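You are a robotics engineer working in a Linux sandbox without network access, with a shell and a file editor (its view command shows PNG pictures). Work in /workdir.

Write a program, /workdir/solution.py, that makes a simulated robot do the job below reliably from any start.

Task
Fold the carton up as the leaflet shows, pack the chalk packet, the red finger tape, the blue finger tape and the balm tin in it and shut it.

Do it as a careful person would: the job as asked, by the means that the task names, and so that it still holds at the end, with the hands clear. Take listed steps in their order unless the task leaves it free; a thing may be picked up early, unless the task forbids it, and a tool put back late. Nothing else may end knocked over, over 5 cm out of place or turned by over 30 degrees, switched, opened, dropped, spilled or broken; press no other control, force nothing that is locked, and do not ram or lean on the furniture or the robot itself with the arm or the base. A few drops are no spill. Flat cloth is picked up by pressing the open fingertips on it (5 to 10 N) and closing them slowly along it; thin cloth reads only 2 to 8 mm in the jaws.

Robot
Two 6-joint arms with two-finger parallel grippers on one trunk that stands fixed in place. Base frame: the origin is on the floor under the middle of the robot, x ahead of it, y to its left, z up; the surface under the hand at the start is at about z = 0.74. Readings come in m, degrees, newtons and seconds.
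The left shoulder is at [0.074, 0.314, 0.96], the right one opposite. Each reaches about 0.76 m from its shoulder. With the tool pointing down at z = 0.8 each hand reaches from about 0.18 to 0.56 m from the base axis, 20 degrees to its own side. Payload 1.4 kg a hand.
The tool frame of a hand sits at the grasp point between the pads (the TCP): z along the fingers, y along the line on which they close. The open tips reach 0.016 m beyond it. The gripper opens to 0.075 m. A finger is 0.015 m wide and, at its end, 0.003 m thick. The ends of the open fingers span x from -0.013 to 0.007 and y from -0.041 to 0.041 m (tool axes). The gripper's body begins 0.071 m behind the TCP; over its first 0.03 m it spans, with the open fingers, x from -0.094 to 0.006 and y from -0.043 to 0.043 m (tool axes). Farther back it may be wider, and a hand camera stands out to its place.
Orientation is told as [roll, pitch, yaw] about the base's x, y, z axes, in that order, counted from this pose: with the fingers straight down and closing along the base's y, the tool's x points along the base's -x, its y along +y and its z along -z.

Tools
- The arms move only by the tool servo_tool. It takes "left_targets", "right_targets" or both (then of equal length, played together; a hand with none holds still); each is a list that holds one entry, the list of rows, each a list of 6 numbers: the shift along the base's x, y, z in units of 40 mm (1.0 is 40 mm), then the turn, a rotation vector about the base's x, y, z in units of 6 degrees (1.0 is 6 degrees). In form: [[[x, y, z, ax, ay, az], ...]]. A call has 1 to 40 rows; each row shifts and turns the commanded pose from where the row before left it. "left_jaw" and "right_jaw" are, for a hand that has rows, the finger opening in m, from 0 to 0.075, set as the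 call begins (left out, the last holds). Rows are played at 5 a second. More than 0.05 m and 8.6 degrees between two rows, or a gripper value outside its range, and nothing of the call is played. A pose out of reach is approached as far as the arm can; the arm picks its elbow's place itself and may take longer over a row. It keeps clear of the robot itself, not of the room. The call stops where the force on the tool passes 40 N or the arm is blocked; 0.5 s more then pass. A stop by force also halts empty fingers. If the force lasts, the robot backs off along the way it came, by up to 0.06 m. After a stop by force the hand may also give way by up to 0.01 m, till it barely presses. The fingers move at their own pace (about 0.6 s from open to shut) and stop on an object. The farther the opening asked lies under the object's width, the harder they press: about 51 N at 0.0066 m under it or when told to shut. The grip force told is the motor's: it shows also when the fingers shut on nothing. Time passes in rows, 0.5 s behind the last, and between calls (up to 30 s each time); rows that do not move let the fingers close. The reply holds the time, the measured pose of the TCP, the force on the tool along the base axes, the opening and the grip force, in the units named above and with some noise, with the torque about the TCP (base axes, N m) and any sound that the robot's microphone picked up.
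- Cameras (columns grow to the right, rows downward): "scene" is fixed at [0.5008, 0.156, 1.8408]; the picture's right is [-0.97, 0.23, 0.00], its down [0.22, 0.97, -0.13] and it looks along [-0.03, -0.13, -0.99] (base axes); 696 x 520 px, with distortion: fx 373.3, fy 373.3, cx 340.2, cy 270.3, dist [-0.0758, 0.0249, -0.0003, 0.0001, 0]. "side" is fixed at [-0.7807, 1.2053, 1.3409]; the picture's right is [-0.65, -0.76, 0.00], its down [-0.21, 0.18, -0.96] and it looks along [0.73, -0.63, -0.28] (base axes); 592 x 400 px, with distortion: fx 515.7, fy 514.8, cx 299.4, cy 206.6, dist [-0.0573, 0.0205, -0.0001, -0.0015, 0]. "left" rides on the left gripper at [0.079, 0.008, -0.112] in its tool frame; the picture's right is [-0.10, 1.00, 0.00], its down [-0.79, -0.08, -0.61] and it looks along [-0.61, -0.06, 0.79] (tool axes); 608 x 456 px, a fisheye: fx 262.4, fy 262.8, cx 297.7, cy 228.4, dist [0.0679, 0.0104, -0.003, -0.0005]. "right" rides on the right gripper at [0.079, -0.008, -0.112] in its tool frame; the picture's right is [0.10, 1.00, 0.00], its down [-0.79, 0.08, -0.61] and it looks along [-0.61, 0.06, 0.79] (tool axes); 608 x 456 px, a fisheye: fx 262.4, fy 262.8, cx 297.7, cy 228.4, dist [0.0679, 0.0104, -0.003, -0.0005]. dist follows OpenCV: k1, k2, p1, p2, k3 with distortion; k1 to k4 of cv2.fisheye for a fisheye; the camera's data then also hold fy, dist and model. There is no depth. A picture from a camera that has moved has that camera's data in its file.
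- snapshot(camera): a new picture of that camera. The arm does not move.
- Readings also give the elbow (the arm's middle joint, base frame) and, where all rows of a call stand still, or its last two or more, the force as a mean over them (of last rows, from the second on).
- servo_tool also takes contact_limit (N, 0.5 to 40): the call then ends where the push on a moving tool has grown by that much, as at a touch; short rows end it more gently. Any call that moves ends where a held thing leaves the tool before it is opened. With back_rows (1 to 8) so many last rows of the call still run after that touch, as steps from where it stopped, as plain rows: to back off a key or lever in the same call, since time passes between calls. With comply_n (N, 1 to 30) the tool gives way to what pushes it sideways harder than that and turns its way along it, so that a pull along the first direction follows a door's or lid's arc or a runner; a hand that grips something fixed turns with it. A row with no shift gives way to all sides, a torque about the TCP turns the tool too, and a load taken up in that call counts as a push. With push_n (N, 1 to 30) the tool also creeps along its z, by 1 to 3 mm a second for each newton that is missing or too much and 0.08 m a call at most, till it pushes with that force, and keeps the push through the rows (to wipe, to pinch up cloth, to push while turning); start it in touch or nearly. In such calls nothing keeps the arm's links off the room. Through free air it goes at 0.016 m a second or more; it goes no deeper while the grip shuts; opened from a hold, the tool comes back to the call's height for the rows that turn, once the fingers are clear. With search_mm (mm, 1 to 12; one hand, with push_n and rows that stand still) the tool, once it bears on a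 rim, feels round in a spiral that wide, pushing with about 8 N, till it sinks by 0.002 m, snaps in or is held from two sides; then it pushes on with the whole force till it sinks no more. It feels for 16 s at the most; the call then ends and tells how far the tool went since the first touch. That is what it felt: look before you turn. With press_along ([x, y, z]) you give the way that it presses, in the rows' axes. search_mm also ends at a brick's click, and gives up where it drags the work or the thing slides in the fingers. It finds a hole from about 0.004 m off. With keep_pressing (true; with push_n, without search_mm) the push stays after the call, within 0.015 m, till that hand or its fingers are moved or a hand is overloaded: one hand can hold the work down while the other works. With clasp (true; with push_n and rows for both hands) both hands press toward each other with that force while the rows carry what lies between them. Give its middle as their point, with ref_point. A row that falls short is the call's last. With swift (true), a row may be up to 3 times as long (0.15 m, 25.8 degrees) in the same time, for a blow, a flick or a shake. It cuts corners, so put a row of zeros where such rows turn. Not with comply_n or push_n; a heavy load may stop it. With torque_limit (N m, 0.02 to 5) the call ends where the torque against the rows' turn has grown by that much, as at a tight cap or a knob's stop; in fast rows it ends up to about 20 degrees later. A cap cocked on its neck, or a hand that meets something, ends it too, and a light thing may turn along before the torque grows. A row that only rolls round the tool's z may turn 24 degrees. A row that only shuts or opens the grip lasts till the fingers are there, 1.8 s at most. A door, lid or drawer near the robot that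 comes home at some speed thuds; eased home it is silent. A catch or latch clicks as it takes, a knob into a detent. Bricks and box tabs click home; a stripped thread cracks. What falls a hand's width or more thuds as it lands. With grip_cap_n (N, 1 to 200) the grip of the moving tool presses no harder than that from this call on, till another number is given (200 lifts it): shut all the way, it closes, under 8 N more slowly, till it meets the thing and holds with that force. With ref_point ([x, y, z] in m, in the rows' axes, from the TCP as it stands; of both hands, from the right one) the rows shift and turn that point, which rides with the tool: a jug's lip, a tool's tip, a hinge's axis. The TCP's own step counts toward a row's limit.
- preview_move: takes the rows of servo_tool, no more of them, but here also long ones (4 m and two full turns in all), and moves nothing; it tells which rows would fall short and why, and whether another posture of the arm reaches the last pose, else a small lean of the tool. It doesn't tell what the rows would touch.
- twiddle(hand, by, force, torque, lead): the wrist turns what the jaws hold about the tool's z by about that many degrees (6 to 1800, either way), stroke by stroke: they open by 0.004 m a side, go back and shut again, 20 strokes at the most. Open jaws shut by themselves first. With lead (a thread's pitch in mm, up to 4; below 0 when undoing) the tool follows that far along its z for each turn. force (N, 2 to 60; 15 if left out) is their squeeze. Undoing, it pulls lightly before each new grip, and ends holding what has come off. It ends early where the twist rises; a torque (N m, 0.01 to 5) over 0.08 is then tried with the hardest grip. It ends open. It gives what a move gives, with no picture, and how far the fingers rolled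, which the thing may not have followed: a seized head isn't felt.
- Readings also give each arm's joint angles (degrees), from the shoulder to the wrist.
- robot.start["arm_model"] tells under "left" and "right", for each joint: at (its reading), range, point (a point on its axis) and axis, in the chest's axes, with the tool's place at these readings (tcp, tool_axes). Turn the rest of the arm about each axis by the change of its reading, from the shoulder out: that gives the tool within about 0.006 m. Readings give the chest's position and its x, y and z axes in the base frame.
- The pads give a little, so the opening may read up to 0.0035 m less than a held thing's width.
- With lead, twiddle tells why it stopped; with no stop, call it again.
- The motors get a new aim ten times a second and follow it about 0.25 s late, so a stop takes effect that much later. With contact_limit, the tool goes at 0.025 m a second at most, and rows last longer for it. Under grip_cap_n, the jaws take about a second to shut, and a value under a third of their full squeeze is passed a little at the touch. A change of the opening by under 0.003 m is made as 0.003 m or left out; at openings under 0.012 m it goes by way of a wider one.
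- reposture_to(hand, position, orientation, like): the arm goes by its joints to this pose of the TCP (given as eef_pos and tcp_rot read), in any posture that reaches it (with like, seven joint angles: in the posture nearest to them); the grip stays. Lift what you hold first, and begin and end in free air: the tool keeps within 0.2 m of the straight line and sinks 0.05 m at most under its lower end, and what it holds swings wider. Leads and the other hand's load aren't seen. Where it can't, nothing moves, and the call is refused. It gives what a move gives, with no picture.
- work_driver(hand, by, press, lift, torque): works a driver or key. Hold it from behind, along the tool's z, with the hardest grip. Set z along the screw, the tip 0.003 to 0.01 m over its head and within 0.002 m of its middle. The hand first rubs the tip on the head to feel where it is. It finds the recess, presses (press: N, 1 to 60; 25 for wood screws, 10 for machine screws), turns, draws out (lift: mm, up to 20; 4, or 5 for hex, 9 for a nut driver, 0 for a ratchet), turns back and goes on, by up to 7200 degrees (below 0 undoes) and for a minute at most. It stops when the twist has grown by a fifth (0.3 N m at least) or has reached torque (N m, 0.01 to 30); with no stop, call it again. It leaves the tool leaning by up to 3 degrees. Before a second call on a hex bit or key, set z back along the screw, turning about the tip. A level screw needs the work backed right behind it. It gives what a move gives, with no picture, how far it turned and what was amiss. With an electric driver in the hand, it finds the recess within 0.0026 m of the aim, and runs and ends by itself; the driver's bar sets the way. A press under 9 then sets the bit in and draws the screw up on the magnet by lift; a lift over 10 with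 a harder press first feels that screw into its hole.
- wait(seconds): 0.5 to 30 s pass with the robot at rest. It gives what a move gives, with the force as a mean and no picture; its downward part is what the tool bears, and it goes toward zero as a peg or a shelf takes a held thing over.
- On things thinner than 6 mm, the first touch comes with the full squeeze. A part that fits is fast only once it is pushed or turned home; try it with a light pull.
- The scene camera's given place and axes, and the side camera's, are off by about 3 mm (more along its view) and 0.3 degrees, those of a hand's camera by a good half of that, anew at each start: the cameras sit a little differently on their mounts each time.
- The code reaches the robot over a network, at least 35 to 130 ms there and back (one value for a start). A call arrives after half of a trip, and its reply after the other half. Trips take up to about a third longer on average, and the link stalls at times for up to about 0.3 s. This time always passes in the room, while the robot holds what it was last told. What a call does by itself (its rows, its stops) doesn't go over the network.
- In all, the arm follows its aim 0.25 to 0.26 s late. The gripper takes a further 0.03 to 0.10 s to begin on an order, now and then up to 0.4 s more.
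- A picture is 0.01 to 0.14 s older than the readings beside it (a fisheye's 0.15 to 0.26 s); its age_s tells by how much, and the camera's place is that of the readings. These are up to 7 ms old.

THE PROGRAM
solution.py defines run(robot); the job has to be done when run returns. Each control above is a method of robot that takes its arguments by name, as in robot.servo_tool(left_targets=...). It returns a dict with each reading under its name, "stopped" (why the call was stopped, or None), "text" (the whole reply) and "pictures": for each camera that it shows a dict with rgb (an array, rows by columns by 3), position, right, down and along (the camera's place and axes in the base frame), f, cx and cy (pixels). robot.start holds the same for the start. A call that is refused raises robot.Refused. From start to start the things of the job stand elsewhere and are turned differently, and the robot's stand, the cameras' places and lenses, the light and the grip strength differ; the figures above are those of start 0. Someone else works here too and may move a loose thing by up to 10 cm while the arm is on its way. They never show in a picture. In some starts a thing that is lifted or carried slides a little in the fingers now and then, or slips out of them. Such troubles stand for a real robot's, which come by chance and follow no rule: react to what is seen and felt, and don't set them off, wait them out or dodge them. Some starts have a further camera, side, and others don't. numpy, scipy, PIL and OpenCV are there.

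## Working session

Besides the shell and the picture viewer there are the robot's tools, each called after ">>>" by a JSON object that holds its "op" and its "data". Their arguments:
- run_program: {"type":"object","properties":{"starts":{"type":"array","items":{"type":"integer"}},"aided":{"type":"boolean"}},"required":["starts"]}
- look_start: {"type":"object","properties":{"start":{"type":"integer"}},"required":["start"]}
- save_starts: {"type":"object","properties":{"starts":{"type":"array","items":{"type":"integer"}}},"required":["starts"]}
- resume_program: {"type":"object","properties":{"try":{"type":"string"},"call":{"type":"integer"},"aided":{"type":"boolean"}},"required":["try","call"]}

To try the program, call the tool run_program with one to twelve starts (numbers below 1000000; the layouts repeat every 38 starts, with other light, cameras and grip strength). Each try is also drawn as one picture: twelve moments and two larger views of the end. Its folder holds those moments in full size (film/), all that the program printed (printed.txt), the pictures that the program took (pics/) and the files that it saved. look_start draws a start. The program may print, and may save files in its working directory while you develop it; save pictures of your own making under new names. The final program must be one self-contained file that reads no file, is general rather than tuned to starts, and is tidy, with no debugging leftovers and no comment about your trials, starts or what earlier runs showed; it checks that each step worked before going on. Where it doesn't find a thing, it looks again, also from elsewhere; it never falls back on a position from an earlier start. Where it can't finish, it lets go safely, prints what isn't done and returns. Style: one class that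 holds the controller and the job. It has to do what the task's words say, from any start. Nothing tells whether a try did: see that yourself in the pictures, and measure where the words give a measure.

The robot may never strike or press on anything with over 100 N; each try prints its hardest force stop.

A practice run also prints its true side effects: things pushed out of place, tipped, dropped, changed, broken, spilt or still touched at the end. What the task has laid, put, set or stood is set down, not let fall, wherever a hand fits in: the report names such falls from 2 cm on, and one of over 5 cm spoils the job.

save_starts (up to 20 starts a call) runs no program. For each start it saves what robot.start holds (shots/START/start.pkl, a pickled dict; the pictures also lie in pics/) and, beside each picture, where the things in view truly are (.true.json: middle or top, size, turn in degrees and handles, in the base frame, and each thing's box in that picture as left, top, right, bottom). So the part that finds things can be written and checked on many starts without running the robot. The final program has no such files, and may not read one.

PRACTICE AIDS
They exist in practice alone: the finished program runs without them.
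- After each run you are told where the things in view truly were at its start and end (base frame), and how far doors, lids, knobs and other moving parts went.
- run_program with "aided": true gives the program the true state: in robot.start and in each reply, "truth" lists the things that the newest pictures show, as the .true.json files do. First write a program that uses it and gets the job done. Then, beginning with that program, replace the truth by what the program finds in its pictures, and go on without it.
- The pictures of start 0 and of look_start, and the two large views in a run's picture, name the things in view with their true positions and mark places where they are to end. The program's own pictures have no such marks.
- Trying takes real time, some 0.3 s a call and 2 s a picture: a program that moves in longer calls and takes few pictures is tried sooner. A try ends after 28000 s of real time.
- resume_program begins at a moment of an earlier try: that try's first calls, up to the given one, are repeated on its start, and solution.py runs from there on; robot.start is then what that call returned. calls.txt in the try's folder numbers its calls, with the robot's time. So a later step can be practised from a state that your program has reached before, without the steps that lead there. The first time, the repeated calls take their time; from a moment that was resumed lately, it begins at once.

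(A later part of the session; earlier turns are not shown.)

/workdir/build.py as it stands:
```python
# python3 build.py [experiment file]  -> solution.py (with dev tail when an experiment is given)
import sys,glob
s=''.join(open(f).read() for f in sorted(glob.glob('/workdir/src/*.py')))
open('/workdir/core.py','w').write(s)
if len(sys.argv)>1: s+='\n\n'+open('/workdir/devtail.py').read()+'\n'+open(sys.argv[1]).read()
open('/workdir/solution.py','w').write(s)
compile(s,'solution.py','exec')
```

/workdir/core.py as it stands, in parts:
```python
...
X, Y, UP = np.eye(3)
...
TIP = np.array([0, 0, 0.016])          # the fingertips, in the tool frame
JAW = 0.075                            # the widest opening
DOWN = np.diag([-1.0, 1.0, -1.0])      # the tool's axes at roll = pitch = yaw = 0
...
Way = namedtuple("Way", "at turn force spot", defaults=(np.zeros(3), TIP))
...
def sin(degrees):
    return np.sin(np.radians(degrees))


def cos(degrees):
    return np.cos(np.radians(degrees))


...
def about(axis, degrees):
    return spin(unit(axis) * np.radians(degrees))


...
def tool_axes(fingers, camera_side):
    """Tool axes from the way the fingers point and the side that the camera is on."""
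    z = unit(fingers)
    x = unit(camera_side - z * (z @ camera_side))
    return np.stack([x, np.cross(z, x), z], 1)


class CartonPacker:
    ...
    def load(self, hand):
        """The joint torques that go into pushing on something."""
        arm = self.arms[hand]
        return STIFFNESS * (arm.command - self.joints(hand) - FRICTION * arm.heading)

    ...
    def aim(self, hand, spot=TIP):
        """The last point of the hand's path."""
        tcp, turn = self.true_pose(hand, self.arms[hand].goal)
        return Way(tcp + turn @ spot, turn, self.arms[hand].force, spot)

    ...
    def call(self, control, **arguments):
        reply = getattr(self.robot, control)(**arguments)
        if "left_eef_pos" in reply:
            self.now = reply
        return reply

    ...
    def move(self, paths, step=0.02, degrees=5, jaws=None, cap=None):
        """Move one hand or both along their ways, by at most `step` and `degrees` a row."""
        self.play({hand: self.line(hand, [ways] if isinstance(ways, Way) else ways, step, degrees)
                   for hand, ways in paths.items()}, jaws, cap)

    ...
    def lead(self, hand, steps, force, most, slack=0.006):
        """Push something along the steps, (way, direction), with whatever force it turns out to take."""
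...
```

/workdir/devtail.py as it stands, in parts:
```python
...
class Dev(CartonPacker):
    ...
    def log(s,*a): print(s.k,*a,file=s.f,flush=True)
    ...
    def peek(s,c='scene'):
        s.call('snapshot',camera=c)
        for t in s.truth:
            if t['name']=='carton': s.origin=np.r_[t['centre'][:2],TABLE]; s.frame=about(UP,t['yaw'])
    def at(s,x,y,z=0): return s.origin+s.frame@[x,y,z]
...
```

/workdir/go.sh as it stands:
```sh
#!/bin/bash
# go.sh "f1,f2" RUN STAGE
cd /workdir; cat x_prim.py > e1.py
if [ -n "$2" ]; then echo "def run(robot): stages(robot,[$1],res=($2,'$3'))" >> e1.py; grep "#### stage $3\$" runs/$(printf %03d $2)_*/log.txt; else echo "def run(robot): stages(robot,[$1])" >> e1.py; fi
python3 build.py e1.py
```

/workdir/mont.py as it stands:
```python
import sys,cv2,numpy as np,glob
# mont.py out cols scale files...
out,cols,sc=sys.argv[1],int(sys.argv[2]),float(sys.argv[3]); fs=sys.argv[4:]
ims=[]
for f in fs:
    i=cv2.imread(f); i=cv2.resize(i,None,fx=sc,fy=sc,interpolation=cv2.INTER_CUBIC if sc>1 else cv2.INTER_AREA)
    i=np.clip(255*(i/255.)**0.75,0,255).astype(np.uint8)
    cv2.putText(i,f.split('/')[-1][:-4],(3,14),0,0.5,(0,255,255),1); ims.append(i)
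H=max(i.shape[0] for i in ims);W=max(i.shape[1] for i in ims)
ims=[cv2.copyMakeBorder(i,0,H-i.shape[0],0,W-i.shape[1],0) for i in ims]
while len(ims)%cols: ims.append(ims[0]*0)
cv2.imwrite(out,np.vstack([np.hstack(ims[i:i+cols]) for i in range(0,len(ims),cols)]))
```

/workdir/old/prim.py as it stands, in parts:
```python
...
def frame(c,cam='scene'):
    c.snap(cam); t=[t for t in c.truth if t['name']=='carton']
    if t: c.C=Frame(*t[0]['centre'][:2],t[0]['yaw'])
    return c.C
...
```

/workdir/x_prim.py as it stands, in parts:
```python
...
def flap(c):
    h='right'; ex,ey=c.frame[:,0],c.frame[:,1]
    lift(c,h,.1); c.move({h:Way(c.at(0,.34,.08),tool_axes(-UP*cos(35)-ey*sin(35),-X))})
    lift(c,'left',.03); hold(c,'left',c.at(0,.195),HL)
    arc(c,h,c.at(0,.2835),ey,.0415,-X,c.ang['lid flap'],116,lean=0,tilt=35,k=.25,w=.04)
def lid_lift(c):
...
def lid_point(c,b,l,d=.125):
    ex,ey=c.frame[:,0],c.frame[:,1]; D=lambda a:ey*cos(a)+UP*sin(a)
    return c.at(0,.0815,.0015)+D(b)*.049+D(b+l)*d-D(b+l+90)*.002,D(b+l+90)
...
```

```bash
cd /workdir; ls start0 start0/pics; cat last.sh lg.sh lg2.sh; ls runs | tail -5; cat shots/23/pics/*scene*.true.json | python3 -c "
import json,sys
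d=json.load(sys.stdin)
for t in (d if isinstance(d,list) else d.get('things',d)): print(t)
" | cut -c1-420
```

```text
start0:
pics

start0/pics:
000_left.json
000_left.png
000_right.json
000_right.png
000_scene.json
000_scene.png
000_side.json
000_side.png
#!/bin/bash
cd /workdir; D=$(ls -d runs/*|tail -1); echo $D; tail -n ${3:-80} $D/log.txt; F=$(ls $D/p[0-9]*.png 2>/dev/null| tail -n ${1:-12}); [ -n "$F" ] && python3 mont.py m1.png ${4:-4} ${2:-.6} $F
#!/bin/bash
# lg.sh nLines [pattern to drop]
cd /workdir; D=$(ls -d runs/*|tail -1); echo $D
sed -E 's/ (wt|iw|fw|ls|rs|lfe|rfe)=(88|89|90|91)//g; s/, 0.74[12]\]//; s/\. +/ /g; s/\.\]/]/g; s/\[ +/[/g; s/ +/ /g; s/-0 /0 /g; s/-0\]/0]/g' $D/log.txt | grep -v -E "${2:-zzzz}" | cut -c1-150 | tail -n $1
./lg.sh 400 | sed -E 's/(llw|rlw|rs|lbe|rbe)=(8[6-9]|9[0-7]) ?//g; s/ w [0-9.]+ g.*//; s/dr \[[^]]*\] //' | grep -B1 -E " left | right |scene|EXC|SOUND|STOP|SHORT|####" | grep -v '^--' | tail -n $1
061_start23
062_start23
063_start23
064_start23
065_start23
{'name': 'carton', 'centre': [0.348, 0.058, 0.741], 'size': [0.193, 0.163, 0.003], 'yaw': -174.0, 'tilt': 0, 'foot_top_z': [0.74, 0.743], 'box': [296, 217, 399, 325]}
{'name': 'chalk packet', 'centre': [0.317, 0.348, 0.752], 'size': [0.075, 0.05, 0.024], 'yaw': -179.0, 'tilt': 0, 'foot_top_z': [0.74, 0.764], 'box': [454, 303, 487, 345]}
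{'name': 'carton inside', 'top': [0.348, 0.057, 0.743], 'size': [0.166, 0.126], 'yaw': -174.0}
{'name': 'finger tape', 'centre': [0.357, 0.425, 0.75], 'size': [0.048, 0.048, 0.02], 'yaw': -7.0, 'tilt': 0, 'foot_top_z': [0.74, 0.76], 'box': [478, 346, 501, 369]}
{'name': 'finger tape', 'centre': [0.62, -0.343, 0.75], 'size': [0.048, 0.048, 0.02], 'yaw': 4.0, 'tilt': 0, 'foot_top_z': [0.74, 0.76], 'box': [120, 269, 144, 292]}
{'name': 'balm tin', 'centre': [0.534, -0.228, 0.75], 'size': [0.05, 0.05, 0.02], 'yaw': 34.0, 'tilt': 0, 'foot_top_z': [0.74, 0.76], 'box': [183, 263, 207, 286]}
{'name': 'carton inner wall', 'centre': [0.332, 0.219, 0.741], 'handles': [[0.331, 0.235, 0.741]], 'moves': 'turns', 'axis': [1.0, 0.1, 0.0], 'pivot': [0.335, 0.195, 0.741], 'now': -0.0, 'shut_open': [90.0, 0.0], 'box': [402, 259, 439, 311]}
{'name': 'carton wall top', 'centre': [0.335, 0.192, 0.741], 'moves': 'turns', 'axis': [1.0, 0.1, 0.0], 'pivot': [0.335, 0.188, 0.741], 'now': -0.0, 'shut_open': [90.0, 0.0], 'box': [407, 257, 421, 283]}
{'name': 'carton front wall', 'centre': [0.338, 0.164, 0.741], 'moves': 'turns', 'axis': [1.0, 0.1, 0.0], 'pivot': [0.34, 0.14, 0.741], 'now': -0.0, 'shut_open': [90.0, 0.0], 'box': [363, 247, 419, 334]}
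{'name': 'carton left front ear', 'centre': [0.458, 0.177, 0.741], 'handles': [[0.446, 0.199, 0.741]], 'moves': 'turns', 'axis': [1.0, 0.1, 0.0], 'pivot': [0.462, 0.148, 0.741], 'now': -0.0, 'shut_open': [90.0, 0.0], 'box': [352, 325, 385, 351]}
{'name': 'carton right back ear', 'centre': [0.238, -0.059, 0.741], 'handles': [[0.244, -0.079, 0.741]], 'moves': 'turns', 'axis': [-1.0, -0.1, 0.0], 'pivot': [0.235, -0.032, 0.741], 'now': 0.0, 'shut_open': [90.0, 0.0], 'box': [324, 195, 344, 217]}
{'name': 'carton right front ear', 'centre': [0.217, 0.153, 0.741], 'handles': [[0.219, 0.176, 0.741]], 'moves': 'turns', 'axis': [1.0, 0.1, 0.0], 'pivot': [0.219, 0.124, 0.741], 'now': -0.0, 'shut_open': [90.0, 0.0], 'box': [398, 229, 428, 256]}
{'name': 'carton right lid wing', 'centre': [0.259, -0.162, 0.741], 'handles': [[0.246, -0.175, 0.741]], 'moves': 'turns', 'axis': [-0.1, 1.0, 0.0], 'pivot': [0.277, -0.157, 0.741], 'now': 0.0, 'shut_open': [90.0, 0.0]}
{'name': 'carton back wall', 'centre': [0.359, -0.047, 0.741], 'moves': 'turns', 'axis': [-1.0, -0.1, 0.0], 'pivot': [0.356, -0.023, 0.741], 'now': -0.0, 'shut_open': [90.0, 0.0], 'box': [276, 213, 333, 293]}
{'name': 'carton right side', 'centre': [0.228, 0.046, 0.741], 'moves': 'turns', 'axis': [-0.1, 1.0, 0.0], 'pivot': [0.252, 0.049, 0.741], 'now': 0.0, 'shut_open': [90.0, 0.0], 'box': [335, 199, 407, 246]}
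{'name': 'carton lid', 'centre': [0.369, -0.148, 0.741], 'moves': 'turns', 'axis': [-1.0, -0.1, 0.0], 'pivot': [0.361, -0.072, 0.741], 'now': 0.0, 'shut_open': [90.0, 0.0], 'box': [217, 182, 308, 282]}
```

View /workdir/start0/pics/000_scene.png

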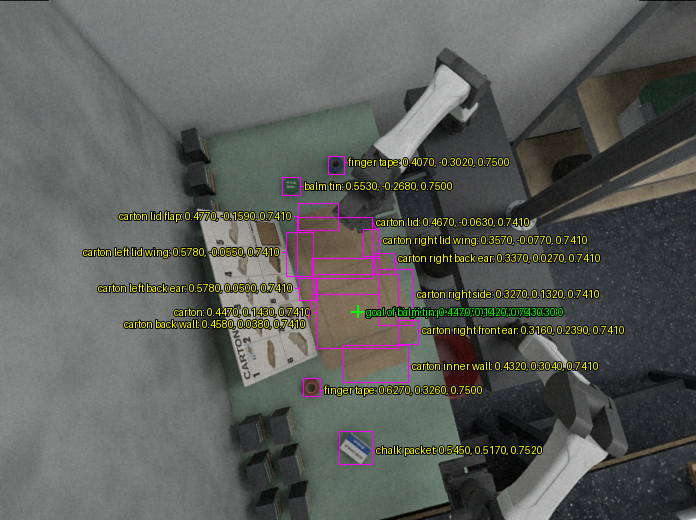

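```bash
cd /workdir; ls pics old | head -40; cat shots/23/pics/*scene*.true.json | python3 -c "
import json,sys
d=json.load(sys.stdin)
for t in (d if isinstance(d,list) else d.get('things',d))[15:]: print(t)
" | cut -c1-420; ls runs/057_start23 | head -30
```

```text
old:
a1.py
a2.py
a3.py
a4.py
a5.py
chk.py
fing.py
lay.py
ortho.py
parts.py
prim.py
stages.py

pics:
{'name': 'carton lid', 'centre': [0.369, -0.148, 0.741], 'moves': 'turns', 'axis': [-1.0, -0.1, 0.0], 'pivot': [0.361, -0.072, 0.741], 'now': 0.0, 'shut_open': [90.0, 0.0], 'box': [217, 182, 308, 282]}
calls.txt
film
film.png
log.txt
p0768le.pkl
p0768le.png
p0771le.pkl
p0771le.png
p0778le.pkl
p0778le.png
p0783le.pkl
p0783le.png
p0786le.pkl
p0786le.png
p0789le.pkl
p0789le.png
p0792le.pkl
p0792le.png
p0795le.pkl
p0795le.png
p0798le.pkl
p0798le.png
p0801le.pkl
p0801le.png
p0802sc.pkl
p0802sc.png
p0805le.pkl
p0805le.png
p0808le.pkl
p0808le.png
```

```bash
cd /workdir; sed -E 's/, 0.74[12]\]//; s/\. +/ /g; s/\.\]/]/g; s/\[ +/[/g; s/ +/ /g' runs/057_start23/log.txt | cut -c1-190 | tail -42; ls runs/057_start23 runs/057_start23/film | tail -22
```

```text
759 #### stage shut
761 r [389 -102 884] err [-0.3 4.5 3.8] dr [1 -0 0] F [0 0 1] w 74.9 g 0.2
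763 r [391 -63 907] err [2.7 3.7 4.3] dr [1 -1 0] F [-0 0 -0] w 74.9 g 0.2
765 r [388 -23 912] err [1.4 -0.2 -1.8] dr [-0 -0 0] F [-0 0 0] w 74.9 g 0.1
767 r [386 6 914] err [0 -1.4 -1.3] dr [-0 -0 -0] F [0 0 1] w 74.9 g 0.9
768 left lf=98 wt=89 fw=89 l=6 llw=97 rlw=91 rs=92 ls=90 bw=88 rbe=94 ([0.383, 0.08, -178.0, 0)
770 r [381 17 919] err [-4.1 2.6 4 ] dr [2 0 1] F [0 1 -2] w 0.0 g 42.8
771 left wt=89 lf=98 fw=89 l=9 rlw=91 llw=97 rs=92 ls=90 bw=90 rbe=94 ([0.383, 0.08, -178.0, 0)
773 r [386 33 898] err [1 -3.3 -1 ] dr [-1 0 -0] F [0 2 -0] w 0.0 g 42.5
775 r [383 61 884] err [-0.4 -2 -2 ] dr [-1 0 -0] F [0 1 -0] w 0.0 g 42.3
777 r [382 82 861] err [-0.3 -3.1 -4.4] dr [-1 0 -0] F [-0 1 -1] w 0.0 g 42.8
778 left wt=89 l=49 fw=90 lf=98 llw=97 rlw=91 bw=91 rs=92 lbe=90 rbe=94 ([0.383, 0.08, 0.745], -178.0, 2)
780 r [382 90 845] err [-0.6 -2.2 -2.6] dr [-1 -0 -0] F [-0 1 -1] w 0.0 g 42.6
782 r [382 98 830] err [-0.1 -1.9 -3.3] dr [-1 0 -0] F [-0 1 -1] w 0.0 g 42.6
783 left wt=89 l=68 lf=98 fw=89 llw=97 rlw=91 bw=90 ls=90 rs=92 lbe=90 ([0.383, 0.08, -178.0, 0)
785 l [377 249 812] err [0.4 -1.1 -0.9] dr [0 -0 0] F [-0 1 1] w 0.0 g 42.2
786 left l=68 lf=98 wt=89 llw=97 rlw=91 fw=89 bw=90 ls=90 rs=92 lbe=90 ([0.384, 0.082, -178.0, 0)
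788 r [383 105 822] err [1.4 0.9 2.8] dr [-0 0 -0] F [0 0 -0] w 0.0 g 42.2
789 left l=74 lf=98 wt=89 llw=97 fw=89 rlw=91 bw=90 ls=90 rs=92 lbe=90 ([0.384, 0.083, -178.0, 0)
791 r [385 111 811] err [2.8 3.2 4.7] dr [0 -1 0] F [-0 -0 -1] w 0.0 g 42.6
792 left l=80 lf=98 wt=89 fw=89 llw=97 rlw=91 bw=90 ls=90 rs=92 lbe=90 ([0.385, 0.085, -178.0, 0)
794 r [381 108 788] err [-1.4 -0.9 -4.4] dr [-0 0 0] F [-0 -1 -1] w 0.0 g 42.3
795 left l=92 lf=98 wt=89 fw=89 rlw=91 llw=97 bw=90 rs=92 ls=90 rbe=94 ([0.385, 0.085, -178.0, 0)
797 r [383 109 790] err [0.6 0.9 -2.2] dr [-0 -0 -0] F [-0 1 -9] w 0.0 g 42.5
798 left l=92 lf=98 wt=89 fw=89 rlw=91 llw=97 bw=90 rs=92 ls=90 rbe=94 ([0.385, 0.085, -178.0, 0)
800 r [382 110 792] err [-0.3 1.5 -0.5] dr [0 -0 0] F [-1 3 -20] w 0.0 g 42.7
801 left l=92 lf=98 wt=89 fw=89 rlw=91 llw=97 bw=91 rs=92 ls=90 rbe=95 ([0.385, 0.085, -178.0, 0)
802 scene l=92 lf=98 wt=89 fw=89 rlw=91 bw=91 rs=92 ls=90 rbe=95 ([0.385, 0.085, -178.0, 0)
802 #### stage off
804 r [383 110 814] err [1.6 2 1.3] dr [0 -0 -0] F [0 -0 0] w 0.0 g 42.5
805 left l=83 lf=98 wt=89 fw=89 rlw=91 bw=87 rs=92 ls=90 rbe=92 ([0.386, 0.086, -178.0, 0)
807 r [395 -116 940] err [1.7 -2.2 0.2] dr [-0 -0 -0] F [-0 1 -1] w 0.0 g 42.2
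808 left wt=89 fw=89 l=56 lf=98 llw=97 rlw=91 rs=92 ls=90 bw=53 lbe=88 ([0.385, 0.083, -178.0, 0)
809 scene wt=89 fw=89 l=56 lf=98 llw=97 rlw=91 rs=92 ls=90 bw=53 lbe=88 ([0.385, 0.083, -178.0, 0)
809 #### stage end
p0809sc.png
pics
printed.txt
solution.py
st_end.pkl
st_off.pkl
st_shut.pkl
texts.txt

runs/057_start23/film:
00_893s.png
01_893s.png
02_925s.png
03_925s.png
04_925s.png
05_958s.png
06_958s.png
07_965s.png
08_965s.png
09_965s.png
10_965s.png
11_965s.png
```

```bash
cd /workdir
python3 - <<'E'
import re
s=open('x_prim.py').read()
s=s.replace("c.ang['lid flap'],116,lean=0","c.ang['lid flap'],159,lean=0")
s+='''
def shutA(c):
    h,g='right','left'; ex,ey=c.frame[:,0],c.frame[:,1]; F=1.5; look=lambda k='left':c.call('snapshot',camera=k)
    R=tool_axes(-ey*sin(45)-UP*cos(45),-X); T=np.array([0,np.sign(R[:,1]@ey)*JAW/2,.016]); G=about(X,-55)@DOWN
    def S(b,l,d,T=TIP):
        p,n=lid_point(c,b,l,d); return Way(p,R,spot=T),n
    w=S(30,0,.128)[0]; c.move({h:w._replace(at=w.at+ey*.05)},jaws={h:0}); c.move({h:w})
    F=c.lead(h,[S(b,5,.125) for b in(50,65,80,90)],F,5); look()
    F=c.lead(h,[S(90,l,d) for l,d in((20,.122),(35,.118),(48,.114),(58,.11),(64,.108))],F,4); look()
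    p=c.aim(g).at; c.move({g:[Way(p,G),Way(p-ey*.03+UP*.012,G),Way(c.at(0,-.105,.064),G)]},step=.01); look()
    F=c.lead(h,[S(90,l,.106) for l in(68,72)],F,4); look()
    for y,f in((-.085,0),(-.078,1),(-.072,1.5),(-.068,2)):
        c.move({g:Way(c.at(0,y,.064),G,ey*f)},step=.004); look()
    for l in(76,80):
        F=c.lead(h,[S(90,l,.106)],F,5); look()
    c.move({g:Way(c.at(0,-.105,.064),G)},step=.01); look()
    for l in(85,90):
        F=c.lead(h,[S(90,l,.106)],F,8); look()
    w,n=S(90,90,.106)
    for F in(10,20): c.move({h:w._replace(force=n*F-ey*F*.15)}); look()
'''
open('x_prim.py','w').write(s)
E
./go.sh "flap,lid_lift,back_up,back_off,shutA,off" 52 flap
```

```text
618 #### stage flap
```

>>> {"op": "resume_program", "data": {"try": "runs/052_start23", "call": 618, "aided": true}}

```text
start 23: the program ran to its end; ended at 950 s after 183 calls; force stops 0; side effects: none; picture: runs/066_start23/film.png
truly, at the start (base frame, m): carton middle [0.348, 0.058, 0.741], turned -174.0 degrees; chalk packet middle [0.317, 0.348, 0.752], turned -179.0 degrees; carton inside top [0.348, 0.057, 0.743], turned -174.0 degrees; finger tape middle [0.357, 0.425, 0.75], turned -7.0 degrees; finger tape middle [0.62, -0.343, 0.75], turned 4.0 degrees; balm tin middle [0.534, -0.228, 0.75], turned 34.0 degrees; carton inner wall middle [0.332, 0.219, 0.741], turned to -0.0 degrees (shut 90.0, open 0.0); carton wall top middle [0.335, 0.192, 0.741], turned to -0.0 degrees (shut 90.0, open 0.0); carton front wall middle [0.338, 0.164, 0.741], turned to -0.0 degrees (shut 90.0, open 0.0); carton left front ear middle [0.458, 0.177, 0.741], turned to -0.0 degrees (shut 90.0, open 0.0); carton right back ear middle [0.238, -0.059, 0.741], turned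 to 0.0 degrees (shut 90.0, open 0.0); carton right front ear middle [0.217, 0.153, 0.741], turned to -0.0 degrees (shut 90.0, open 0.0); carton right lid wing middle [0.259, -0.162, 0.741], turned to 0.0 degrees (shut 90.0, open 0.0); carton back wall middle [0.359, -0.047, 0.741], turned to -0.0 degrees (shut 90.0, open 0.0); carton right side middle [0.228, 0.046, 0.741], turned to 0.0 degrees (shut 90.0, open 0.0); carton lid middle [0.369, -0.148, 0.741], turned to 0.0 degrees (shut 90.0, open 0.0)
truly, at the end (base frame, m): carton middle [0.384, 0.031, 0.741], turned 179.0 degrees; chalk packet middle [0.317, 0.348, 0.752], turned -179.0 degrees; carton inside top [0.384, 0.029, 0.743], turned 179.0 degrees; finger tape middle [0.357, 0.425, 0.75], turned -7.0 degrees; finger tape middle [0.62, -0.343, 0.75], turned 4.0 degrees; balm tin middle [0.534, -0.228, 0.75], turned 34.0 degrees; carton wall top middle [0.386, 0.11, 0.791], turned to 81.8 degrees (shut 90.0, open 0.0); carton lid flap middle [0.385, 0.1, 0.797], turned to 91.8 degrees (shut 90.0, open 0.0); carton front wall middle [0.386, 0.113, 0.766], turned to 89.5 degrees (shut 90.0, open 0.0); carton inner wall middle [0.386, 0.106, 0.767], turned to 97.3 degrees (shut 90.0, open 0.0); carton lid middle [0.384, 0.022, 0.804], turned to 83.4 degrees (shut 90.0, open 0.0); carton right lid wing middle [0.292, 0.03, 0.786], turned to 90.6 degrees (shut 90.0, open 0.0); carton left side middle [0.48, 0.029, 0.766], turned to 90.1 degrees (shut 90.0, open 0.0); carton right side middle [0.287, 0.033, 0.766], turned to 89.5 degrees (shut 90.0, open 0.0); carton back wall middle [0.382, -0.052, 0.766], turned to 86.6 degrees (shut 90.0, open 0.0); carton left back ear middle [0.451, -0.049, 0.766], turned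 to 89.4 degrees (shut 90.0, open 0.0)
truly, parts that move: carton inner wall turns from 90 (shut) to 0 (open) degrees: -0 at the start, -0 to 97.3 on the way, 97.3 at the end; carton wall top turns from 90 (shut) to 0 (open) degrees: -0 at the start, -0 to 88.9 on the way, 81.8 at the end; carton front wall turns from 90 (shut) to 0 (open) degrees: -0 at the start, -0 to 89.5 on the way, 89.5 at the end; carton left front ear turns from 90 (shut) to 0 (open) degrees: -0 at the start, -0 to -0 on the way, -0 at the end; carton right back ear turns from 90 (shut) to 0 (open) degrees: 0 at the start, 0 to 90 on the way, 90 at the end; carton right front ear turns from 90 (shut) to 0 (open) degrees: -0 at the start, -0 to 90 on the way, 89.9 at the end; carton right lid wing turns from 90 (shut) to 0 (open) degrees: 0 at the start, 0 to 97.1 on the way, 90.6 at the end; carton back wall turns from 90 (shut) to 0 (open) degrees: -0 at the start, -0.1 to 90.5 on the way, 86.6 at the end
```

```bash
cd /workdir; ./lg2.sh 75
```

```text
runs/066_start23
618 #### stage flap
652 F 3.314402954565078
653 right lf=162 rbe=79 ([0.383, 0.081, -179.0, 0)
655 r [388 -214 821] err [0.2 0.1 1.2] F [0 0 0]
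656 right lf=85 rbe=79 ([0.383, 0.081, -179.0, 0)
656 #### stage lid_lift
664 l [379 94 741] err [-3.9 2.9 -2 ] F [0 1 -21]
665 scene lf=85 rbe=79 ([0.383, 0.081, -179.0, 0)
670 r [294 -123 756] err [-2.8 -0.9 -3.6] F [0 0 1]
671 right rbe=79 lf=85 ([0.383, 0.081, -179.0, 0)
673 r [291 -45 844] err [-3.9 3.6 -9.8] F [0 0 7]
674 right iw=97 wt=82 bw=59 lf=85 ([0.383, 0.081, -179.0, 0)
675 scene iw=97 wt=82 bw=59 lf=85 ([0.383, 0.081, -179.0, 0)
680 r [294 -64 889] err [-1.7 3 1.9] F [1 0 1]
681 right iw=97 wt=82 rbe=79 bw=17 ([0.383, 0.081, -179.0, 0)
683 r [387 -250 910] err [-1.8 -1.3 0.1] F [0 0 0]
684 scene iw=97 wt=82 rbe=79 lf=85 bw=17 ([0.383, 0.081, -179.0, 0)
684 #### stage back_up
686 r [383 -177 770] err [-4.2 -0.8 -2 ] F [0 0 1]
687 right lf=85 l=-1 iw=97 wt=82 ([0.383, 0.081, -179.0, 0)
693 r [387 -139 853] err [-0.3 1 2.4] F [0 1 0]
694 right lf=85 iw=97 wt=82 l=5 ([0.383, 0.081, -179.0, 0)
700 r [383 -68 904] err [-2.9 -1.1 -1.3] F [0 0 0]
701 right lf=85 iw=97 wt=82 l=9 bw=61 ([0.383, 0.081, -179.0, 0)
707 r [383 18 917] err [-0.9 -0.3 -0.8] F [0 1 0]
708 right lf=85 iw=97 wt=82 l=9 bw=89 ([0.383, 0.081, -179.0, 0)
709 scene lf=85 iw=97 wt=82 l=9 bw=89 ([0.383, 0.081, -179.0, 0)
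709 #### stage back_off
712 r [383 -156 825] err [-3.8 -1.8 -3.4] F [0 0 1]
713 scene lf=85 iw=97 wt=82 rbe=85 ([0.383, 0.081, -179.0, 0)
721 l [383 142 828] err [1.4 1.2 -1.8] F [0 0 0]
722 scene wt=82 lf=82 iw=97 l=-1 rbe=84 ([0.386, 0.033, 179.0, 0)
728 l [437 111 790] err [-5.8 0.3 -2.9] F [-1 0 -21]
729 left wt=82 iw=97 lf=82 l=-1 ([0.386, 0.033, 179.0, 0)
729 #### stage shutA
741 r [384 -41 914] err [-0.5 -1.4 -1.5] F [0 1 0]
742 left lf=82 wt=82 l=6 iw=97 bw=89 ([0.386, 0.033, 179.0, 0)
752 r [385 47 839] err [-1.6 -0.3 -1 ] F [0 0 -1]
753 left l=64 wt=82 iw=97 lf=82 bw=90 ([0.385, 0.033, 0.748], 179.0, 5)
755 l [384 137 802] err [-4 -0.4 -2.2] F [-1 0 -1]
756 left l=64 wt=82 lf=82 bw=90 ([0.384, 0.035, 178.0, 0)
760 r [384 50 823] err [-2.7 -1.8 -2.3] F [0 0 0]
761 left l=71 lf=82 wt=82 bw=90 ([0.384, 0.035, 178.0, 0)
763 l [384 118 803] err [-3.5 -0.2 -1.5] F [-1 0 -1]
764 left l=72 lf=82 wt=82 iw=97 bw=90 ([0.384, 0.035, 178.0, 0)
766 l [384 111 802] err [-2.9 -0.5 -1.6] F [-1 -1 -1]
767 left lf=88 l=72 wt=82 iw=97 bw=90 ([0.384, 0.035, 178.0, 0)
769 l [382 104 802] err [-5.6 -1.2 -1.7] F [0 -1 0]
770 left lf=99 l=72 wt=82 iw=97 bw=90 ([0.384, 0.035, 178.0, 0)
772 l [383 100 802] err [-3.9 -0.8 -2.1] F [0 -1 0]
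773 left lf=106 wt=82 l=72 iw=97 bw=90 ([0.384, 0.035, 178.0, 0)
775 r [382 50 814] err [-3.9 -3.9 -4.1] F [0 0 0]
776 left lf=105 l=77 wt=82 iw=97 bw=90 ([0.384, 0.032, 178.0, 0)
778 r [383 52 810] err [-3.8 -3.4 -0.6] F [0 0 0]
779 left lf=104 wt=82 l=80 iw=97 bw=90 ([0.384, 0.031, 179.0, 0)
781 l [389 138 803] err [1.1 0.1 -0.8] F [0 0 0]
782 left l=80 wt=82 lf=96 bw=90 ([0.384, 0.03, 179.0, 0)
784 r [383 54 802] err [-3 -2.5 0.2] F [0 0 0]
785 left l=84 wt=82 lf=95 bw=90 ([0.384, 0.031, 179.0, 0)
787 r [383 55 793] err [-3.3 -2.5 0.3] F [0 0 0]
788 left l=89 wt=82 lf=91 iw=97 bw=90 ([0.384, 0.031, 179.0, 0)
790 r [385 57 790] err [-1 -0.8 -2.7] F [-1 1 -10]
791 left l=92 wt=82 lf=88 bw=90 ([0.384, 0.031, 179.0, 0)
793 r [384 57 792] err [-2.1 -0.1 -0.8] F [-1 2 -20]
794 left l=92 wt=82 lf=88 bw=90 ([0.384, 0.031, 179.0, 0)
794 #### stage off
796 r [387 59 813] err [1 2.1 0.5] F [0 0 0]
797 left l=83 wt=82 lf=92 bw=87 ([0.384, 0.031, 179.0, 0)
799 r [381 -169 941] err [0.5 0.1 1.4] F [0 0 0]
800 left wt=82 lf=92 l=83 bw=87 ([0.384, 0.031, 179.0, 0)
801 scene wt=82 lf=92 iw=97 l=83 bw=87 ([0.384, 0.031, 179.0, 0)
801 #### stage end
```

```bash
cd /workdir
cat >> x_prim.py <<'E'
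def shutV(c):
    h,g='right','left'; ex,ey=c.frame[:,0],c.frame[:,1]; F=1.5; look=lambda k='left':c.call('snapshot',camera=k); D=lambda a:ey*cos(a)+UP*sin(a)
    R=tool_axes(-ey*sin(45)-UP*cos(45),-X); T=np.array([0,-np.sign(R[:,1]@ey)*(JAW/2+.001),.016]); G=about(X,-55)@DOWN
    def S(b,l,d):
        p,n=lid_point(c,b,l,d); return Way(p,R,spot=T),n
    w=S(40,0,.128)[0]; c.move({h:w._replace(at=w.at+ey*.06)},jaws={h:JAW}); c.move({h:w}); look()
    F=c.lead(h,[S(b,5,.125) for b in(55,70,80,90)],F,5); look()
    for l,d in((20,.11),(32,.085),(45,.056),(56,.05),(66,.05)):
        F=c.lead(h,[S(90,l,d)],F,8,slack=.003); look()
    c.call('wait',seconds=10); c.log('F',F)
    def flap(l,f,s=.03,gap=0):
        n=D(180+l+f); return c.at(0,.0815,.0505)+D(90+l)*.153+D(90+l+f)*s-n*(.002+gap),n
    p=c.aim(g).at; q=flap(68,58,gap=.012)[0]
    c.move({g:[Way(p,G),Way(p-ey*.04+UP*.012,G),Way(q-ey*.02,G),Way(q,G)]},step=.01); look()
    F=c.lead(h,[S(90,69,.05)],F,8,slack=.003); look(); P=0
    for f in(58,70,82,92,100,106):
        p,n=flap(69,f); P=c.lead(g,[(Way(p,G),n)],P,9,slack=.003); look()
    c.log('P',P)
    for l,f,s in((73,105,.026),(77,103,.02),(80,102,.014)):
        p,n=flap(l,f,s); w,m=S(90,l,.05); c.move({g:Way(p,G,n*P),h:w._replace(force=m*F)},step=.005); F=c.lead(h,[S(90,l,.05)],F,12,slack=.002); look()
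    c.move({g:[Way(p,G),Way(p-ey*.04,G)]},step=.01); look()
    w=c.aim(h,T); c.move({h:[Way(w.at,R,spot=T),Way(w.at+.03*UP,R,spot=T)]}); look()
    R2=tool_axes(-ey*sin(25)-UP*cos(25),-X); p=c.at(0,-.045,.053)
    c.move({h:Way(p+.05*UP,R2)},jaws={h:0}); c.move({h:Way(p+.02*UP,R2)},step=.008); look()
    for F in(6,14): c.move({h:Way(p,R2,-UP*F-ey*F*.15)},step=.005); look()
    c.call('wait',seconds=15); look()
def rest(c):
    c.call('wait',seconds=30); c.peek('left'); c.peek('right')
E
./go.sh "shutV,off,rest" 62 shut
```

```text
755 #### stage shut
```

>>> {"op": "resume_program", "data": {"try": "runs/062_start23", "call": 755, "aided": true}}

```text
start 23: the program ran to its end; ended at 1047 s after 95 calls; force stops 0; side effects: none; picture: runs/067_start23/film.png
truly, at the start (base frame, m): carton middle [0.348, 0.058, 0.741], turned -174.0 degrees; chalk packet middle [0.317, 0.348, 0.752], turned -179.0 degrees; carton inside top [0.348, 0.057, 0.743], turned -174.0 degrees; finger tape middle [0.357, 0.425, 0.75], turned -7.0 degrees; finger tape middle [0.62, -0.343, 0.75], turned 4.0 degrees; balm tin middle [0.534, -0.228, 0.75], turned 34.0 degrees; carton inner wall middle [0.332, 0.219, 0.741], turned to -0.0 degrees (shut 90.0, open 0.0); carton wall top middle [0.335, 0.192, 0.741], turned to -0.0 degrees (shut 90.0, open 0.0); carton front wall middle [0.338, 0.164, 0.741], turned to -0.0 degrees (shut 90.0, open 0.0); carton left front ear middle [0.458, 0.177, 0.741], turned to -0.0 degrees (shut 90.0, open 0.0); carton right back ear middle [0.238, -0.059, 0.741], turned to 0.0 degrees (shut 90.0, open 0.0); carton right front ear middle [0.217, 0.153, 0.741], turned to -0.0 degrees (shut 90.0, open 0.0); carton right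 lid wing middle [0.259, -0.162, 0.741], turned to 0.0 degrees (shut 90.0, open 0.0); carton back wall middle [0.359, -0.047, 0.741], turned to -0.0 degrees (shut 90.0, open 0.0); carton right side middle [0.228, 0.046, 0.741], turned to 0.0 degrees (shut 90.0, open 0.0); carton lid middle [0.369, -0.148, 0.741], turned to 0.0 degrees (shut 90.0, open 0.0)
truly, at the end (base frame, m): carton middle [0.388, 0.151, 0.741], turned 179.0 degrees; chalk packet middle [0.317, 0.348, 0.752], turned -179.0 degrees; carton inside top [0.388, 0.149, 0.743], turned 179.0 degrees; finger tape middle [0.357, 0.425, 0.75], turned -7.0 degrees; finger tape middle [0.62, -0.343, 0.75], turned 4.0 degrees; balm tin middle [0.534, -0.228, 0.75], turned 34.0 degrees; carton wall top middle [0.39, 0.229, 0.791], turned to 88.9 degrees (shut 90.0, open 0.0); carton inner wall middle [0.39, 0.225, 0.767], turned to 90.3 degrees (shut 90.0, open 0.0); carton front wall middle [0.39, 0.233, 0.766], turned to 89.4 degrees (shut 90.0, open 0.0); carton left side middle [0.484, 0.149, 0.766], turned to 91.6 degrees (shut 90.0, open 0.0); carton right front ear middle [0.323, 0.231, 0.765], turned to 89.6 degrees (shut 90.0, open 0.0); carton right side middle [0.292, 0.153, 0.766], turned to 91.5 degrees (shut 90.0, open 0.0); carton lid middle [0.386, 0.056, 0.855], turned to 51.5 degrees (shut 90.0, open 0.0); carton back wall middle [0.386, 0.054, 0.761], turned to 51.5 degrees (shut 90.0, open 0.0); carton right back ear middle [0.318, 0.075, 0.765], turned to 91.3 degrees (shut 90.0, open 0.0); carton left back ear middle [0.455, 0.07, 0.765], turned to 88.3 degrees (shut 90.0, open 0.0)
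truly, parts that move: carton inner wall turns from 90 (shut) to 0 (open) degrees: -0 at the start, -0 to 90.3 on the way, 90.3 at the end; carton wall top turns from 90 (shut) to 0 (open) degrees: -0 at the start, -0 to 88.9 on the way, 88.9 at the end; carton front wall turns from 90 (shut) to 0 (open) degrees: -0 at the start, -0 to 89.4 on the way, 89.4 at the end; carton left front ear turns from 90 (shut) to 0 (open) degrees: -0 at the start, -0 to -0 on the way, -0 at the end; carton right back ear turns from 90 (shut) to 0 (open) degrees: 0 at the start, 0 to 94.4 on the way, 91.3 at the end; carton right front ear turns from 90 (shut) to 0 (open) degrees: -0 at the start, -0 to 89.6 on the way, 89.6 at the end; carton right lid wing turns from 90 (shut) to 0 (open) degrees: 0 at the start, 0 to 90.5 on the way, 89.9 at the end; carton back wall turns from 90 (shut) to 0 (open) degrees: -0 at the start, -0 to 90.6 on the way, 51.5 at the end
```

```bash
cd /workdir; ./lg2.sh 75
```

```text
runs/067_start23
755 #### stage shutV
759 r [383 -187 851] err [-3.6 -0.2 -2.9] F [0 0 1]
760 left lf=56 l=-1 bw=42 ([0.387, 0.032, 180.0, 0)
768 r [388 -42 913] err [0.9 -1.4 -2.1] F [0 1 0]
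769 left l=6 lf=56 bw=88 ([0.387, 0.032, 0.743], 180.0, 1)
771 r [385 -16 891] err [-1.9 -1.8 -3.6] F [0 1 0]
772 left l=10 bw=90 lf=56 ([0.387, 0.033, 0.752], 180.0, 8)
774 r [385 -7 867] err [-2 -0.5 3.4] F [0 1 -1]
775 left bw=91 l=20 ([0.387, 0.034, 0.759], 179.0, 12)
777 r [385 -13 834] err [-2 -1.2 2.3] F [0 2 -2]
778 left bw=91 l=40 lf=56 ([0.387, 0.032, 0.744], 179.0, 2)
780 r [385 -8 823] err [-2.1 0.9 2.9] F [0 1 -3]
781 left bw=91 l=51 lf=56 ([0.387, 0.032, 179.0, 0)
783 r [385 -3 814] err [-2.1 1.8 1.2] F [0 0 -3]
784 left bw=91 l=64 lf=56 ([0.387, 0.032, 179.0, 0)
787 l [384 122 840] err [-3.4 -2.7 -1.4] F [-1 1 -1]
788 left bw=90 lf=56 l=68 ([0.387, 0.032, 179.0, 0)
790 r [384 -3 806] err [-3.3 1 -3.9] F [0 -1 -2]
791 left bw=90 lf=56 l=72 ([0.386, 0.032, 179.0, 0)
793 l [382 117 826] err [-4.6 -1.4 -2.7] F [-1 1 -1]
794 left bw=90 lf=56 l=73 ([0.386, 0.032, 179.0, 0)
796 l [381 113 821] err [-5.9 -1.6 -2.7] F [-1 1 0]
797 left lf=56 bw=90 l=73 ([0.386, 0.032, 179.0, 0)
799 l [383 111 816] err [-4.2 0.9 -4.1] F [0 0 0]
800 left lf=56 bw=90 l=75 ([0.386, 0.032, 179.0, 0)
802 l [383 108 812] err [-3.8 3 -5.8] F [0 -1 0]
803 left lf=57 bw=89 l=78 ([0.386, 0.032, 179.0, 0)
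805 l [383 105 808] err [-4.3 4 -8.4] F [-1 -1 0]
806 left lf=59 bw=88 l=81 ([0.386, 0.031, 179.0, 0)
808 l [383 101 808] err [-4.2 2.5 -8 ] F [-1 -1 0]
809 left lf=59 bw=87 l=83 ([0.386, 0.031, 179.0, 0)
812 r [384 -4 799] err [-3.4 -1.7 -8.1] F [0 -1 0]
813 left bw=87 lf=58 l=85 ([0.386, 0.03, 179.0, 0)
816 r [383 -4 798] err [-3.6 -2.7 -5.9] F [0 0 1]
817 left bw=87 lf=54 l=86 ([0.386, 0.03, 179.0, 0)
820 r [384 -3 797] err [-3.4 -2.6 -3.8] F [0 0 1]
821 left bw=87 lf=52 l=86 ([0.386, 0.03, 179.0, 0)
823 l [387 142 799] err [-0.3 -0.2 -3.6] F [-1 1 1]
824 left bw=88 lf=51 l=86 ([0.386, 0.03, 179.0, 0)
826 r [390 1 832] err [2.9 1.6 0.5] F [0 -1 1]
827 left bw=79 l=59 lf=51 ([0.39, 0.046, 180.0, 0)
831 r [389 82 838] err [2.1 5.1 25.3] F [1 2 -4]
832 left l=58 bw=68 lf=51 ([0.389, 0.144, 180.0, 0)
834 r [390 81 833] err [3.4 4.3 39.6] F [1 5 -15]
835 left l=58 bw=71 lf=51 ([0.389, 0.144, 180.0, 0)
837 r [393 84 821] err [5.9 6.8 28.3] F [0 5 -21]
838 left l=58 bw=76 lf=46 lbe=110 ([0.389, 0.147, 180.0, 0)
840 left l=60 bw=80 lf=27 ([0.39, 0.147, 179.0, 0)
840 #### stage off
842 r [390 79 817] err [3.1 2.1 4.1] F [0 0 -1]
843 left l=58 bw=76 lf=45 ([0.39, 0.148, 179.0, 0)
845 r [389 -54 939] err [2.4 -1.6 -0.6] F [0 1 -1]
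846 left ls=92 l=52 bw=52 ([0.388, 0.151, 179.0, 0)
847 scene ls=92 l=52 bw=52 ([0.388, 0.151, 179.0, 0)
847 #### stage rest
849 left ls=92 l=52 bw=52 ([0.388, 0.151, 179.0, 0)
850 right ls=92 l=52 bw=52 ([0.388, 0.151, 179.0, 0)
850 #### stage end
```

```bash
cd /workdir
python3 - <<'E'
s=open('x_prim.py').read()
s=s[:s.index('def shutV')]+'''def shutV(c):
    h,g='right','left'; ex,ey=c.frame[:,0],c.frame[:,1]; F=1.5; look=lambda k='left':c.call('snapshot',camera=k); D=lambda a:ey*cos(a)+UP*sin(a)
    Rt=lambda t:tool_axes(-ey*sin(t)-UP*cos(t),-X); T=np.array([0,-np.sign(Rt(45)[:,1]@ey)*(JAW/2+.001),.016]); G=about(X,-55)@DOWN; G2=about(X,-17)@DOWN
    def S(b,l,d,t=45):
        p,n=lid_point(c,b,l,d); return Way(p,Rt(t),spot=T),n
    w=S(40,0,.128)[0]; c.move({h:w._replace(at=w.at+ey*.06)},jaws={h:JAW}); c.move({h:w})
    F=c.lead(h,[S(b,5,.125) for b in(55,70,80,90)],F,5); look()
    for k in((20,.12),(34,.11),(44,.085),(52,.066,42),(60,.064,36),(65,.064,32)):
        F=c.lead(h,[S(90,*k)],F,8,slack=.003); look()
    p=c.aim(g).at
    c.move({g:[Way(p,G),Way(p-ey*.04+UP*.012,G),Way(c.at(0,-.115,.068),G2)]},step=.01); look(); P=0
    for y,z in((-.098,.068),(-.090,.062),(-.082,.057),(-.076,.055),(-.070,.055)):
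        P=c.lead(g,[(Way(c.at(0,y,z),G2),ey)],P,6,slack=.002); look()
    c.log('P',P)
    for l in(71,76,80):
        F=c.lead(h,[S(90,l,.064,32)],F,14,slack=.002); look()
    p=c.aim(g).at; c.move({g:[Way(p+UP*.003,G2),Way(p-ey*.04+UP*.005,G2)]},step=.01); look()
    w=c.aim(h,T); c.move({h:[Way(w.at,w.turn,spot=T),Way(w.at+.04*UP,w.turn,spot=T)]}); look()
    R2=Rt(25); p=c.at(0,-.035,.053); c.move({g:Way(c.at(0,-.14,.08),G)})
    c.move({h:Way(p+.06*UP,R2)},jaws={h:0}); c.move({h:Way(p+.02*UP,R2)},step=.008); look()
    for F in(6,14): c.move({h:Way(p,R2,-UP*F-ey*F*.15)},step=.005); look()
    c.call('wait',seconds=15); look()
def rest(c):
    c.call('wait',seconds=30); c.peek('left'); c.peek('right')
'''
open('x_prim.py','w').write(s)
E
./go.sh "shutV,off,rest" 62 shut
```

```text
755 #### stage shut
```

>>> {"op": "resume_program", "data": {"try": "runs/062_start23", "call": 755, "aided": true}}

```text
start 23: the program ran to its end; ended at 1044 s after 105 calls; force stops 0; side effects: none; picture: runs/068_start23/film.png
truly, at the start (base frame, m): carton middle [0.348, 0.058, 0.741], turned -174.0 degrees; chalk packet middle [0.317, 0.348, 0.752], turned -179.0 degrees; carton inside top [0.348, 0.057, 0.743], turned -174.0 degrees; finger tape middle [0.357, 0.425, 0.75], turned -7.0 degrees; finger tape middle [0.62, -0.343, 0.75], turned 4.0 degrees; balm tin middle [0.534, -0.228, 0.75], turned 34.0 degrees; carton inner wall middle [0.332, 0.219, 0.741], turned to -0.0 degrees (shut 90.0, open 0.0); carton wall top middle [0.335, 0.192, 0.741], turned to -0.0 degrees (shut 90.0, open 0.0); carton front wall middle [0.338, 0.164, 0.741], turned to -0.0 degrees (shut 90.0, open 0.0); carton left front ear middle [0.458, 0.177,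 0.741], turned to -0.0 degrees (shut 90.0, open 0.0); carton right back ear middle [0.238, -0.059, 0.741], turned to 0.0 degrees (shut 90.0, open 0.0); carton right front ear middle [0.217, 0.153, 0.741], turned to -0.0 degrees (shut 90.0, open 0.0); carton right lid wing middle [0.259, -0.162, 0.741], turned to 0.0 degrees (shut 90.0, open 0.0); carton back wall middle [0.359, -0.047, 0.741], turned to -0.0 degrees (shut 90.0, open 0.0); carton right side middle [0.228, 0.046, 0.741], turned to 0.0 degrees (shut 90.0, open 0.0); carton lid middle [0.369, -0.148, 0.741], turned to 0.0 degrees (shut 90.0, open 0.0)
truly, at the end (base frame, m): carton middle [0.387, 0.033, 0.742], turned -179.0 degrees; chalk packet middle [0.317, 0.348, 0.752], turned -179.0 degrees; carton inside top [0.387, 0.031, 0.743], turned -179.0 degrees; finger tape middle [0.357, 0.425, 0.75], turned -7.0 degrees; finger tape middle [0.62, -0.343, 0.75], turned 4.0 degrees; balm tin middle [0.534, -0.228, 0.75], turned 34.0 degrees; carton wall top middle [0.386, 0.111, 0.791], turned to 88.7 degrees (shut 90.0, open 0.0); carton front wall middle [0.386, 0.115, 0.766], turned to 89.4 degrees (shut 90.0, open 0.0); carton inner wall middle [0.386, 0.107, 0.767], turned to 90.5 degrees (shut 90.0, open 0.0); carton lid flap middle [0.386, 0.103, 0.764], turned to 84.8 degrees (shut 90.0, open 0.0); carton lid middle [0.388, 0.026, 0.787], turned to 94.9 degrees (shut 90.0, open 0.0); carton left side middle [0.484, 0.034, 0.766], turned to 90.1 degrees (shut 90.0, open 0.0); carton left lid wing middle [0.477, 0.029, 0.768], turned to 96.6 degrees (shut 90.0, open 0.0); carton right side middle [0.292, 0.031, 0.766], turned to 91.5 degrees (shut 90.0, open 0.0); carton right lid wing middle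 [0.296, 0.027, 0.768], turned to 90.5 degrees (shut 90.0, open 0.0); carton back wall middle [0.389, -0.05, 0.766], turned to 87.6 degrees (shut 90.0, open 0.0)
truly, parts that move: carton inner wall turns from 90 (shut) to 0 (open) degrees: -0 at the start, -0 to 90.5 on the way, 90.5 at the end; carton wall top turns from 90 (shut) to 0 (open) degrees: -0 at the start, -0 to 88.9 on the way, 88.7 at the end; carton front wall turns from 90 (shut) to 0 (open) degrees: -0 at the start, -0 to 89.4 on the way, 89.4 at the end; carton left front ear turns from 90 (shut) to 0 (open) degrees: -0 at the start, -0 to -0 on the way, -0 at the end; carton right back ear turns from 90 (shut) to 0 (open) degrees: 0 at the start, 0 to 94.2 on the way, 90 at the end; carton right front ear turns from 90 (shut) to 0 (open) degrees: -0 at the start, -0 to -0 on the way, -0 at the end; carton right lid wing turns from 90 (shut) to 0 (open) degrees: 0 at the start, 0 to 90.5 on the way, 90.5 at the end; carton back wall turns from 90 (shut) to 0 (open) degrees: -0 at the start, -0 to 90.6 on the way, 87.6 at the end
```

```bash
cd /workdir; ./lg2.sh 75
```

```text
runs/068_start23
755 #### stage shutV
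767 r [388 -41 913] err [0.9 -0.7 -1.9] F [0 0 0]
768 left l=6 lf=56 bw=88 ([0.387, 0.032, 0.743], 180.0, 1)
770 r [388 -11 903] err [1.1 -0.2 -1 ] F [0 0 0]
771 left l=9 bw=90 lf=56 ([0.387, 0.033, 0.754], 180.0, 9)
773 r [386 9 885] err [-1.4 -1.5 2.1] F [0 1 -1]
774 left l=23 bw=91 lf=56 ([0.387, 0.034, 0.758], 179.0, 12)
776 r [387 8 856] err [0.3 -0.1 3.1] F [0 1 -2]
777 left l=40 bw=90 lf=56 ([0.387, 0.032, 0.749], 179.0, 5)
779 r [386 2 836] err [-0.6 0.4 2.9] F [0 1 -3]
780 left l=49 bw=90 lf=56 ([0.386, 0.032, 179.0, 0)
782 r [386 9 827] err [-0.6 4.4 2.5] F [0 1 -2]
783 left l=58 bw=90 lf=56 ([0.386, 0.032, 179.0, 0)
785 r [386 11 822] err [-0.9 3.8 2.7] F [0 0 -3]
786 left l=63 bw=90 lf=56 ([0.386, 0.032, 179.0, 0)
788 l [382 148 804] err [-5 0.9 -4.2] F [0 0 0]
789 left l=64 bw=90 lf=56 ([0.386, 0.032, 179.0, 0)
791 l [389 131 805] err [1.6 0.7 -2.5] F [0 0 0]
792 left lf=56 l=64 bw=90 ([0.386, 0.032, 179.0, 0)
794 l [388 122 800] err [0.6 0.2 -2.3] F [0 0 1]
795 left lf=57 l=64 bw=90 ([0.386, 0.032, 179.0, 0)
803 l [389 118 793] err [1.5 4.3 -4.4] F [0 -2 1]
804 left lf=68 l=64 bw=90 ([0.386, 0.032, 179.0, 0)
808 l [390 108 790] err [3.4 0.2 -5.4] F [0 -2 3]
809 left lf=85 l=64 bw=90 ([0.387, 0.031, 179.0, 0)
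811 l [391 104 790] err [4.3 1.5 -5 ] F [-1 -3 2]
812 left lf=93 l=64 bw=90 ([0.387, 0.031, 179.0, 0)
820 r [388 13 822] err [1.2 2.5 8.7] F [1 3 -8]
821 left lf=94 l=64 bw=90 ([0.387, 0.031, 179.0, 0)
825 r [389 9 790] err [1.8 -2.6 -17.6] F [-1 0 -5]
826 left bw=88 lf=85 l=95 ([0.385, 0.028, 180.0, 0)
828 r [388 9 789] err [0.9 -3.8 -14.4] F [-1 -1 -3]
829 left bw=88 lf=85 l=95 ([0.385, 0.028, 180.0, 0)
831 l [381 143 797] err [-5.9 0.8 -3.1] F [0 0 1]
832 left bw=88 l=95 lf=85 ([0.385, 0.028, 180.0, 0)
834 r [389 12 838] err [1.9 -1.3 -5.9] F [0 -1 3]
835 left lf=85 bw=88 l=95 ([0.387, 0.033, -179.0, 0)
841 r [385 67 811] err [-1.7 -0.3 -1.9] F [0 -1 1]
842 left l=95 lf=85 bw=88 ([0.387, 0.033, -179.0, 0)
844 r [382 62 787] err [-5 -5.3 -6 ] F [0 1 -4]
845 left l=92 lf=87 bw=90 ([0.387, 0.033, -179.0, 0)
847 r [383 64 790] err [-3.5 -2.7 -3.2] F [0 2 -13]
848 left l=92 lf=88 bw=90 ([0.387, 0.033, -179.0, 0)
850 left l=92 lf=88 bw=90 ([0.387, 0.033, -179.0, 0)
850 #### stage off
852 r [387 68 812] err [0.1 1.1 -1.3] F [0 0 1]
853 left l=95 lf=85 bw=88 ([0.387, 0.033, -179.0, 0)
855 r [392 -168 941] err [1.5 -0.8 1.5] F [0 0 -1]
856 left lf=85 l=95 bw=88 ([0.387, 0.033, -179.0, 0)
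857 scene lf=85 l=95 bw=88 ([0.387, 0.033, -179.0, 0)
857 #### stage rest
859 left lf=85 l=95 bw=88 ([0.387, 0.033, -179.0, 0)
860 right lf=85 l=95 bw=88 ([0.387, 0.033, -179.0, 0)
860 #### stage end
```

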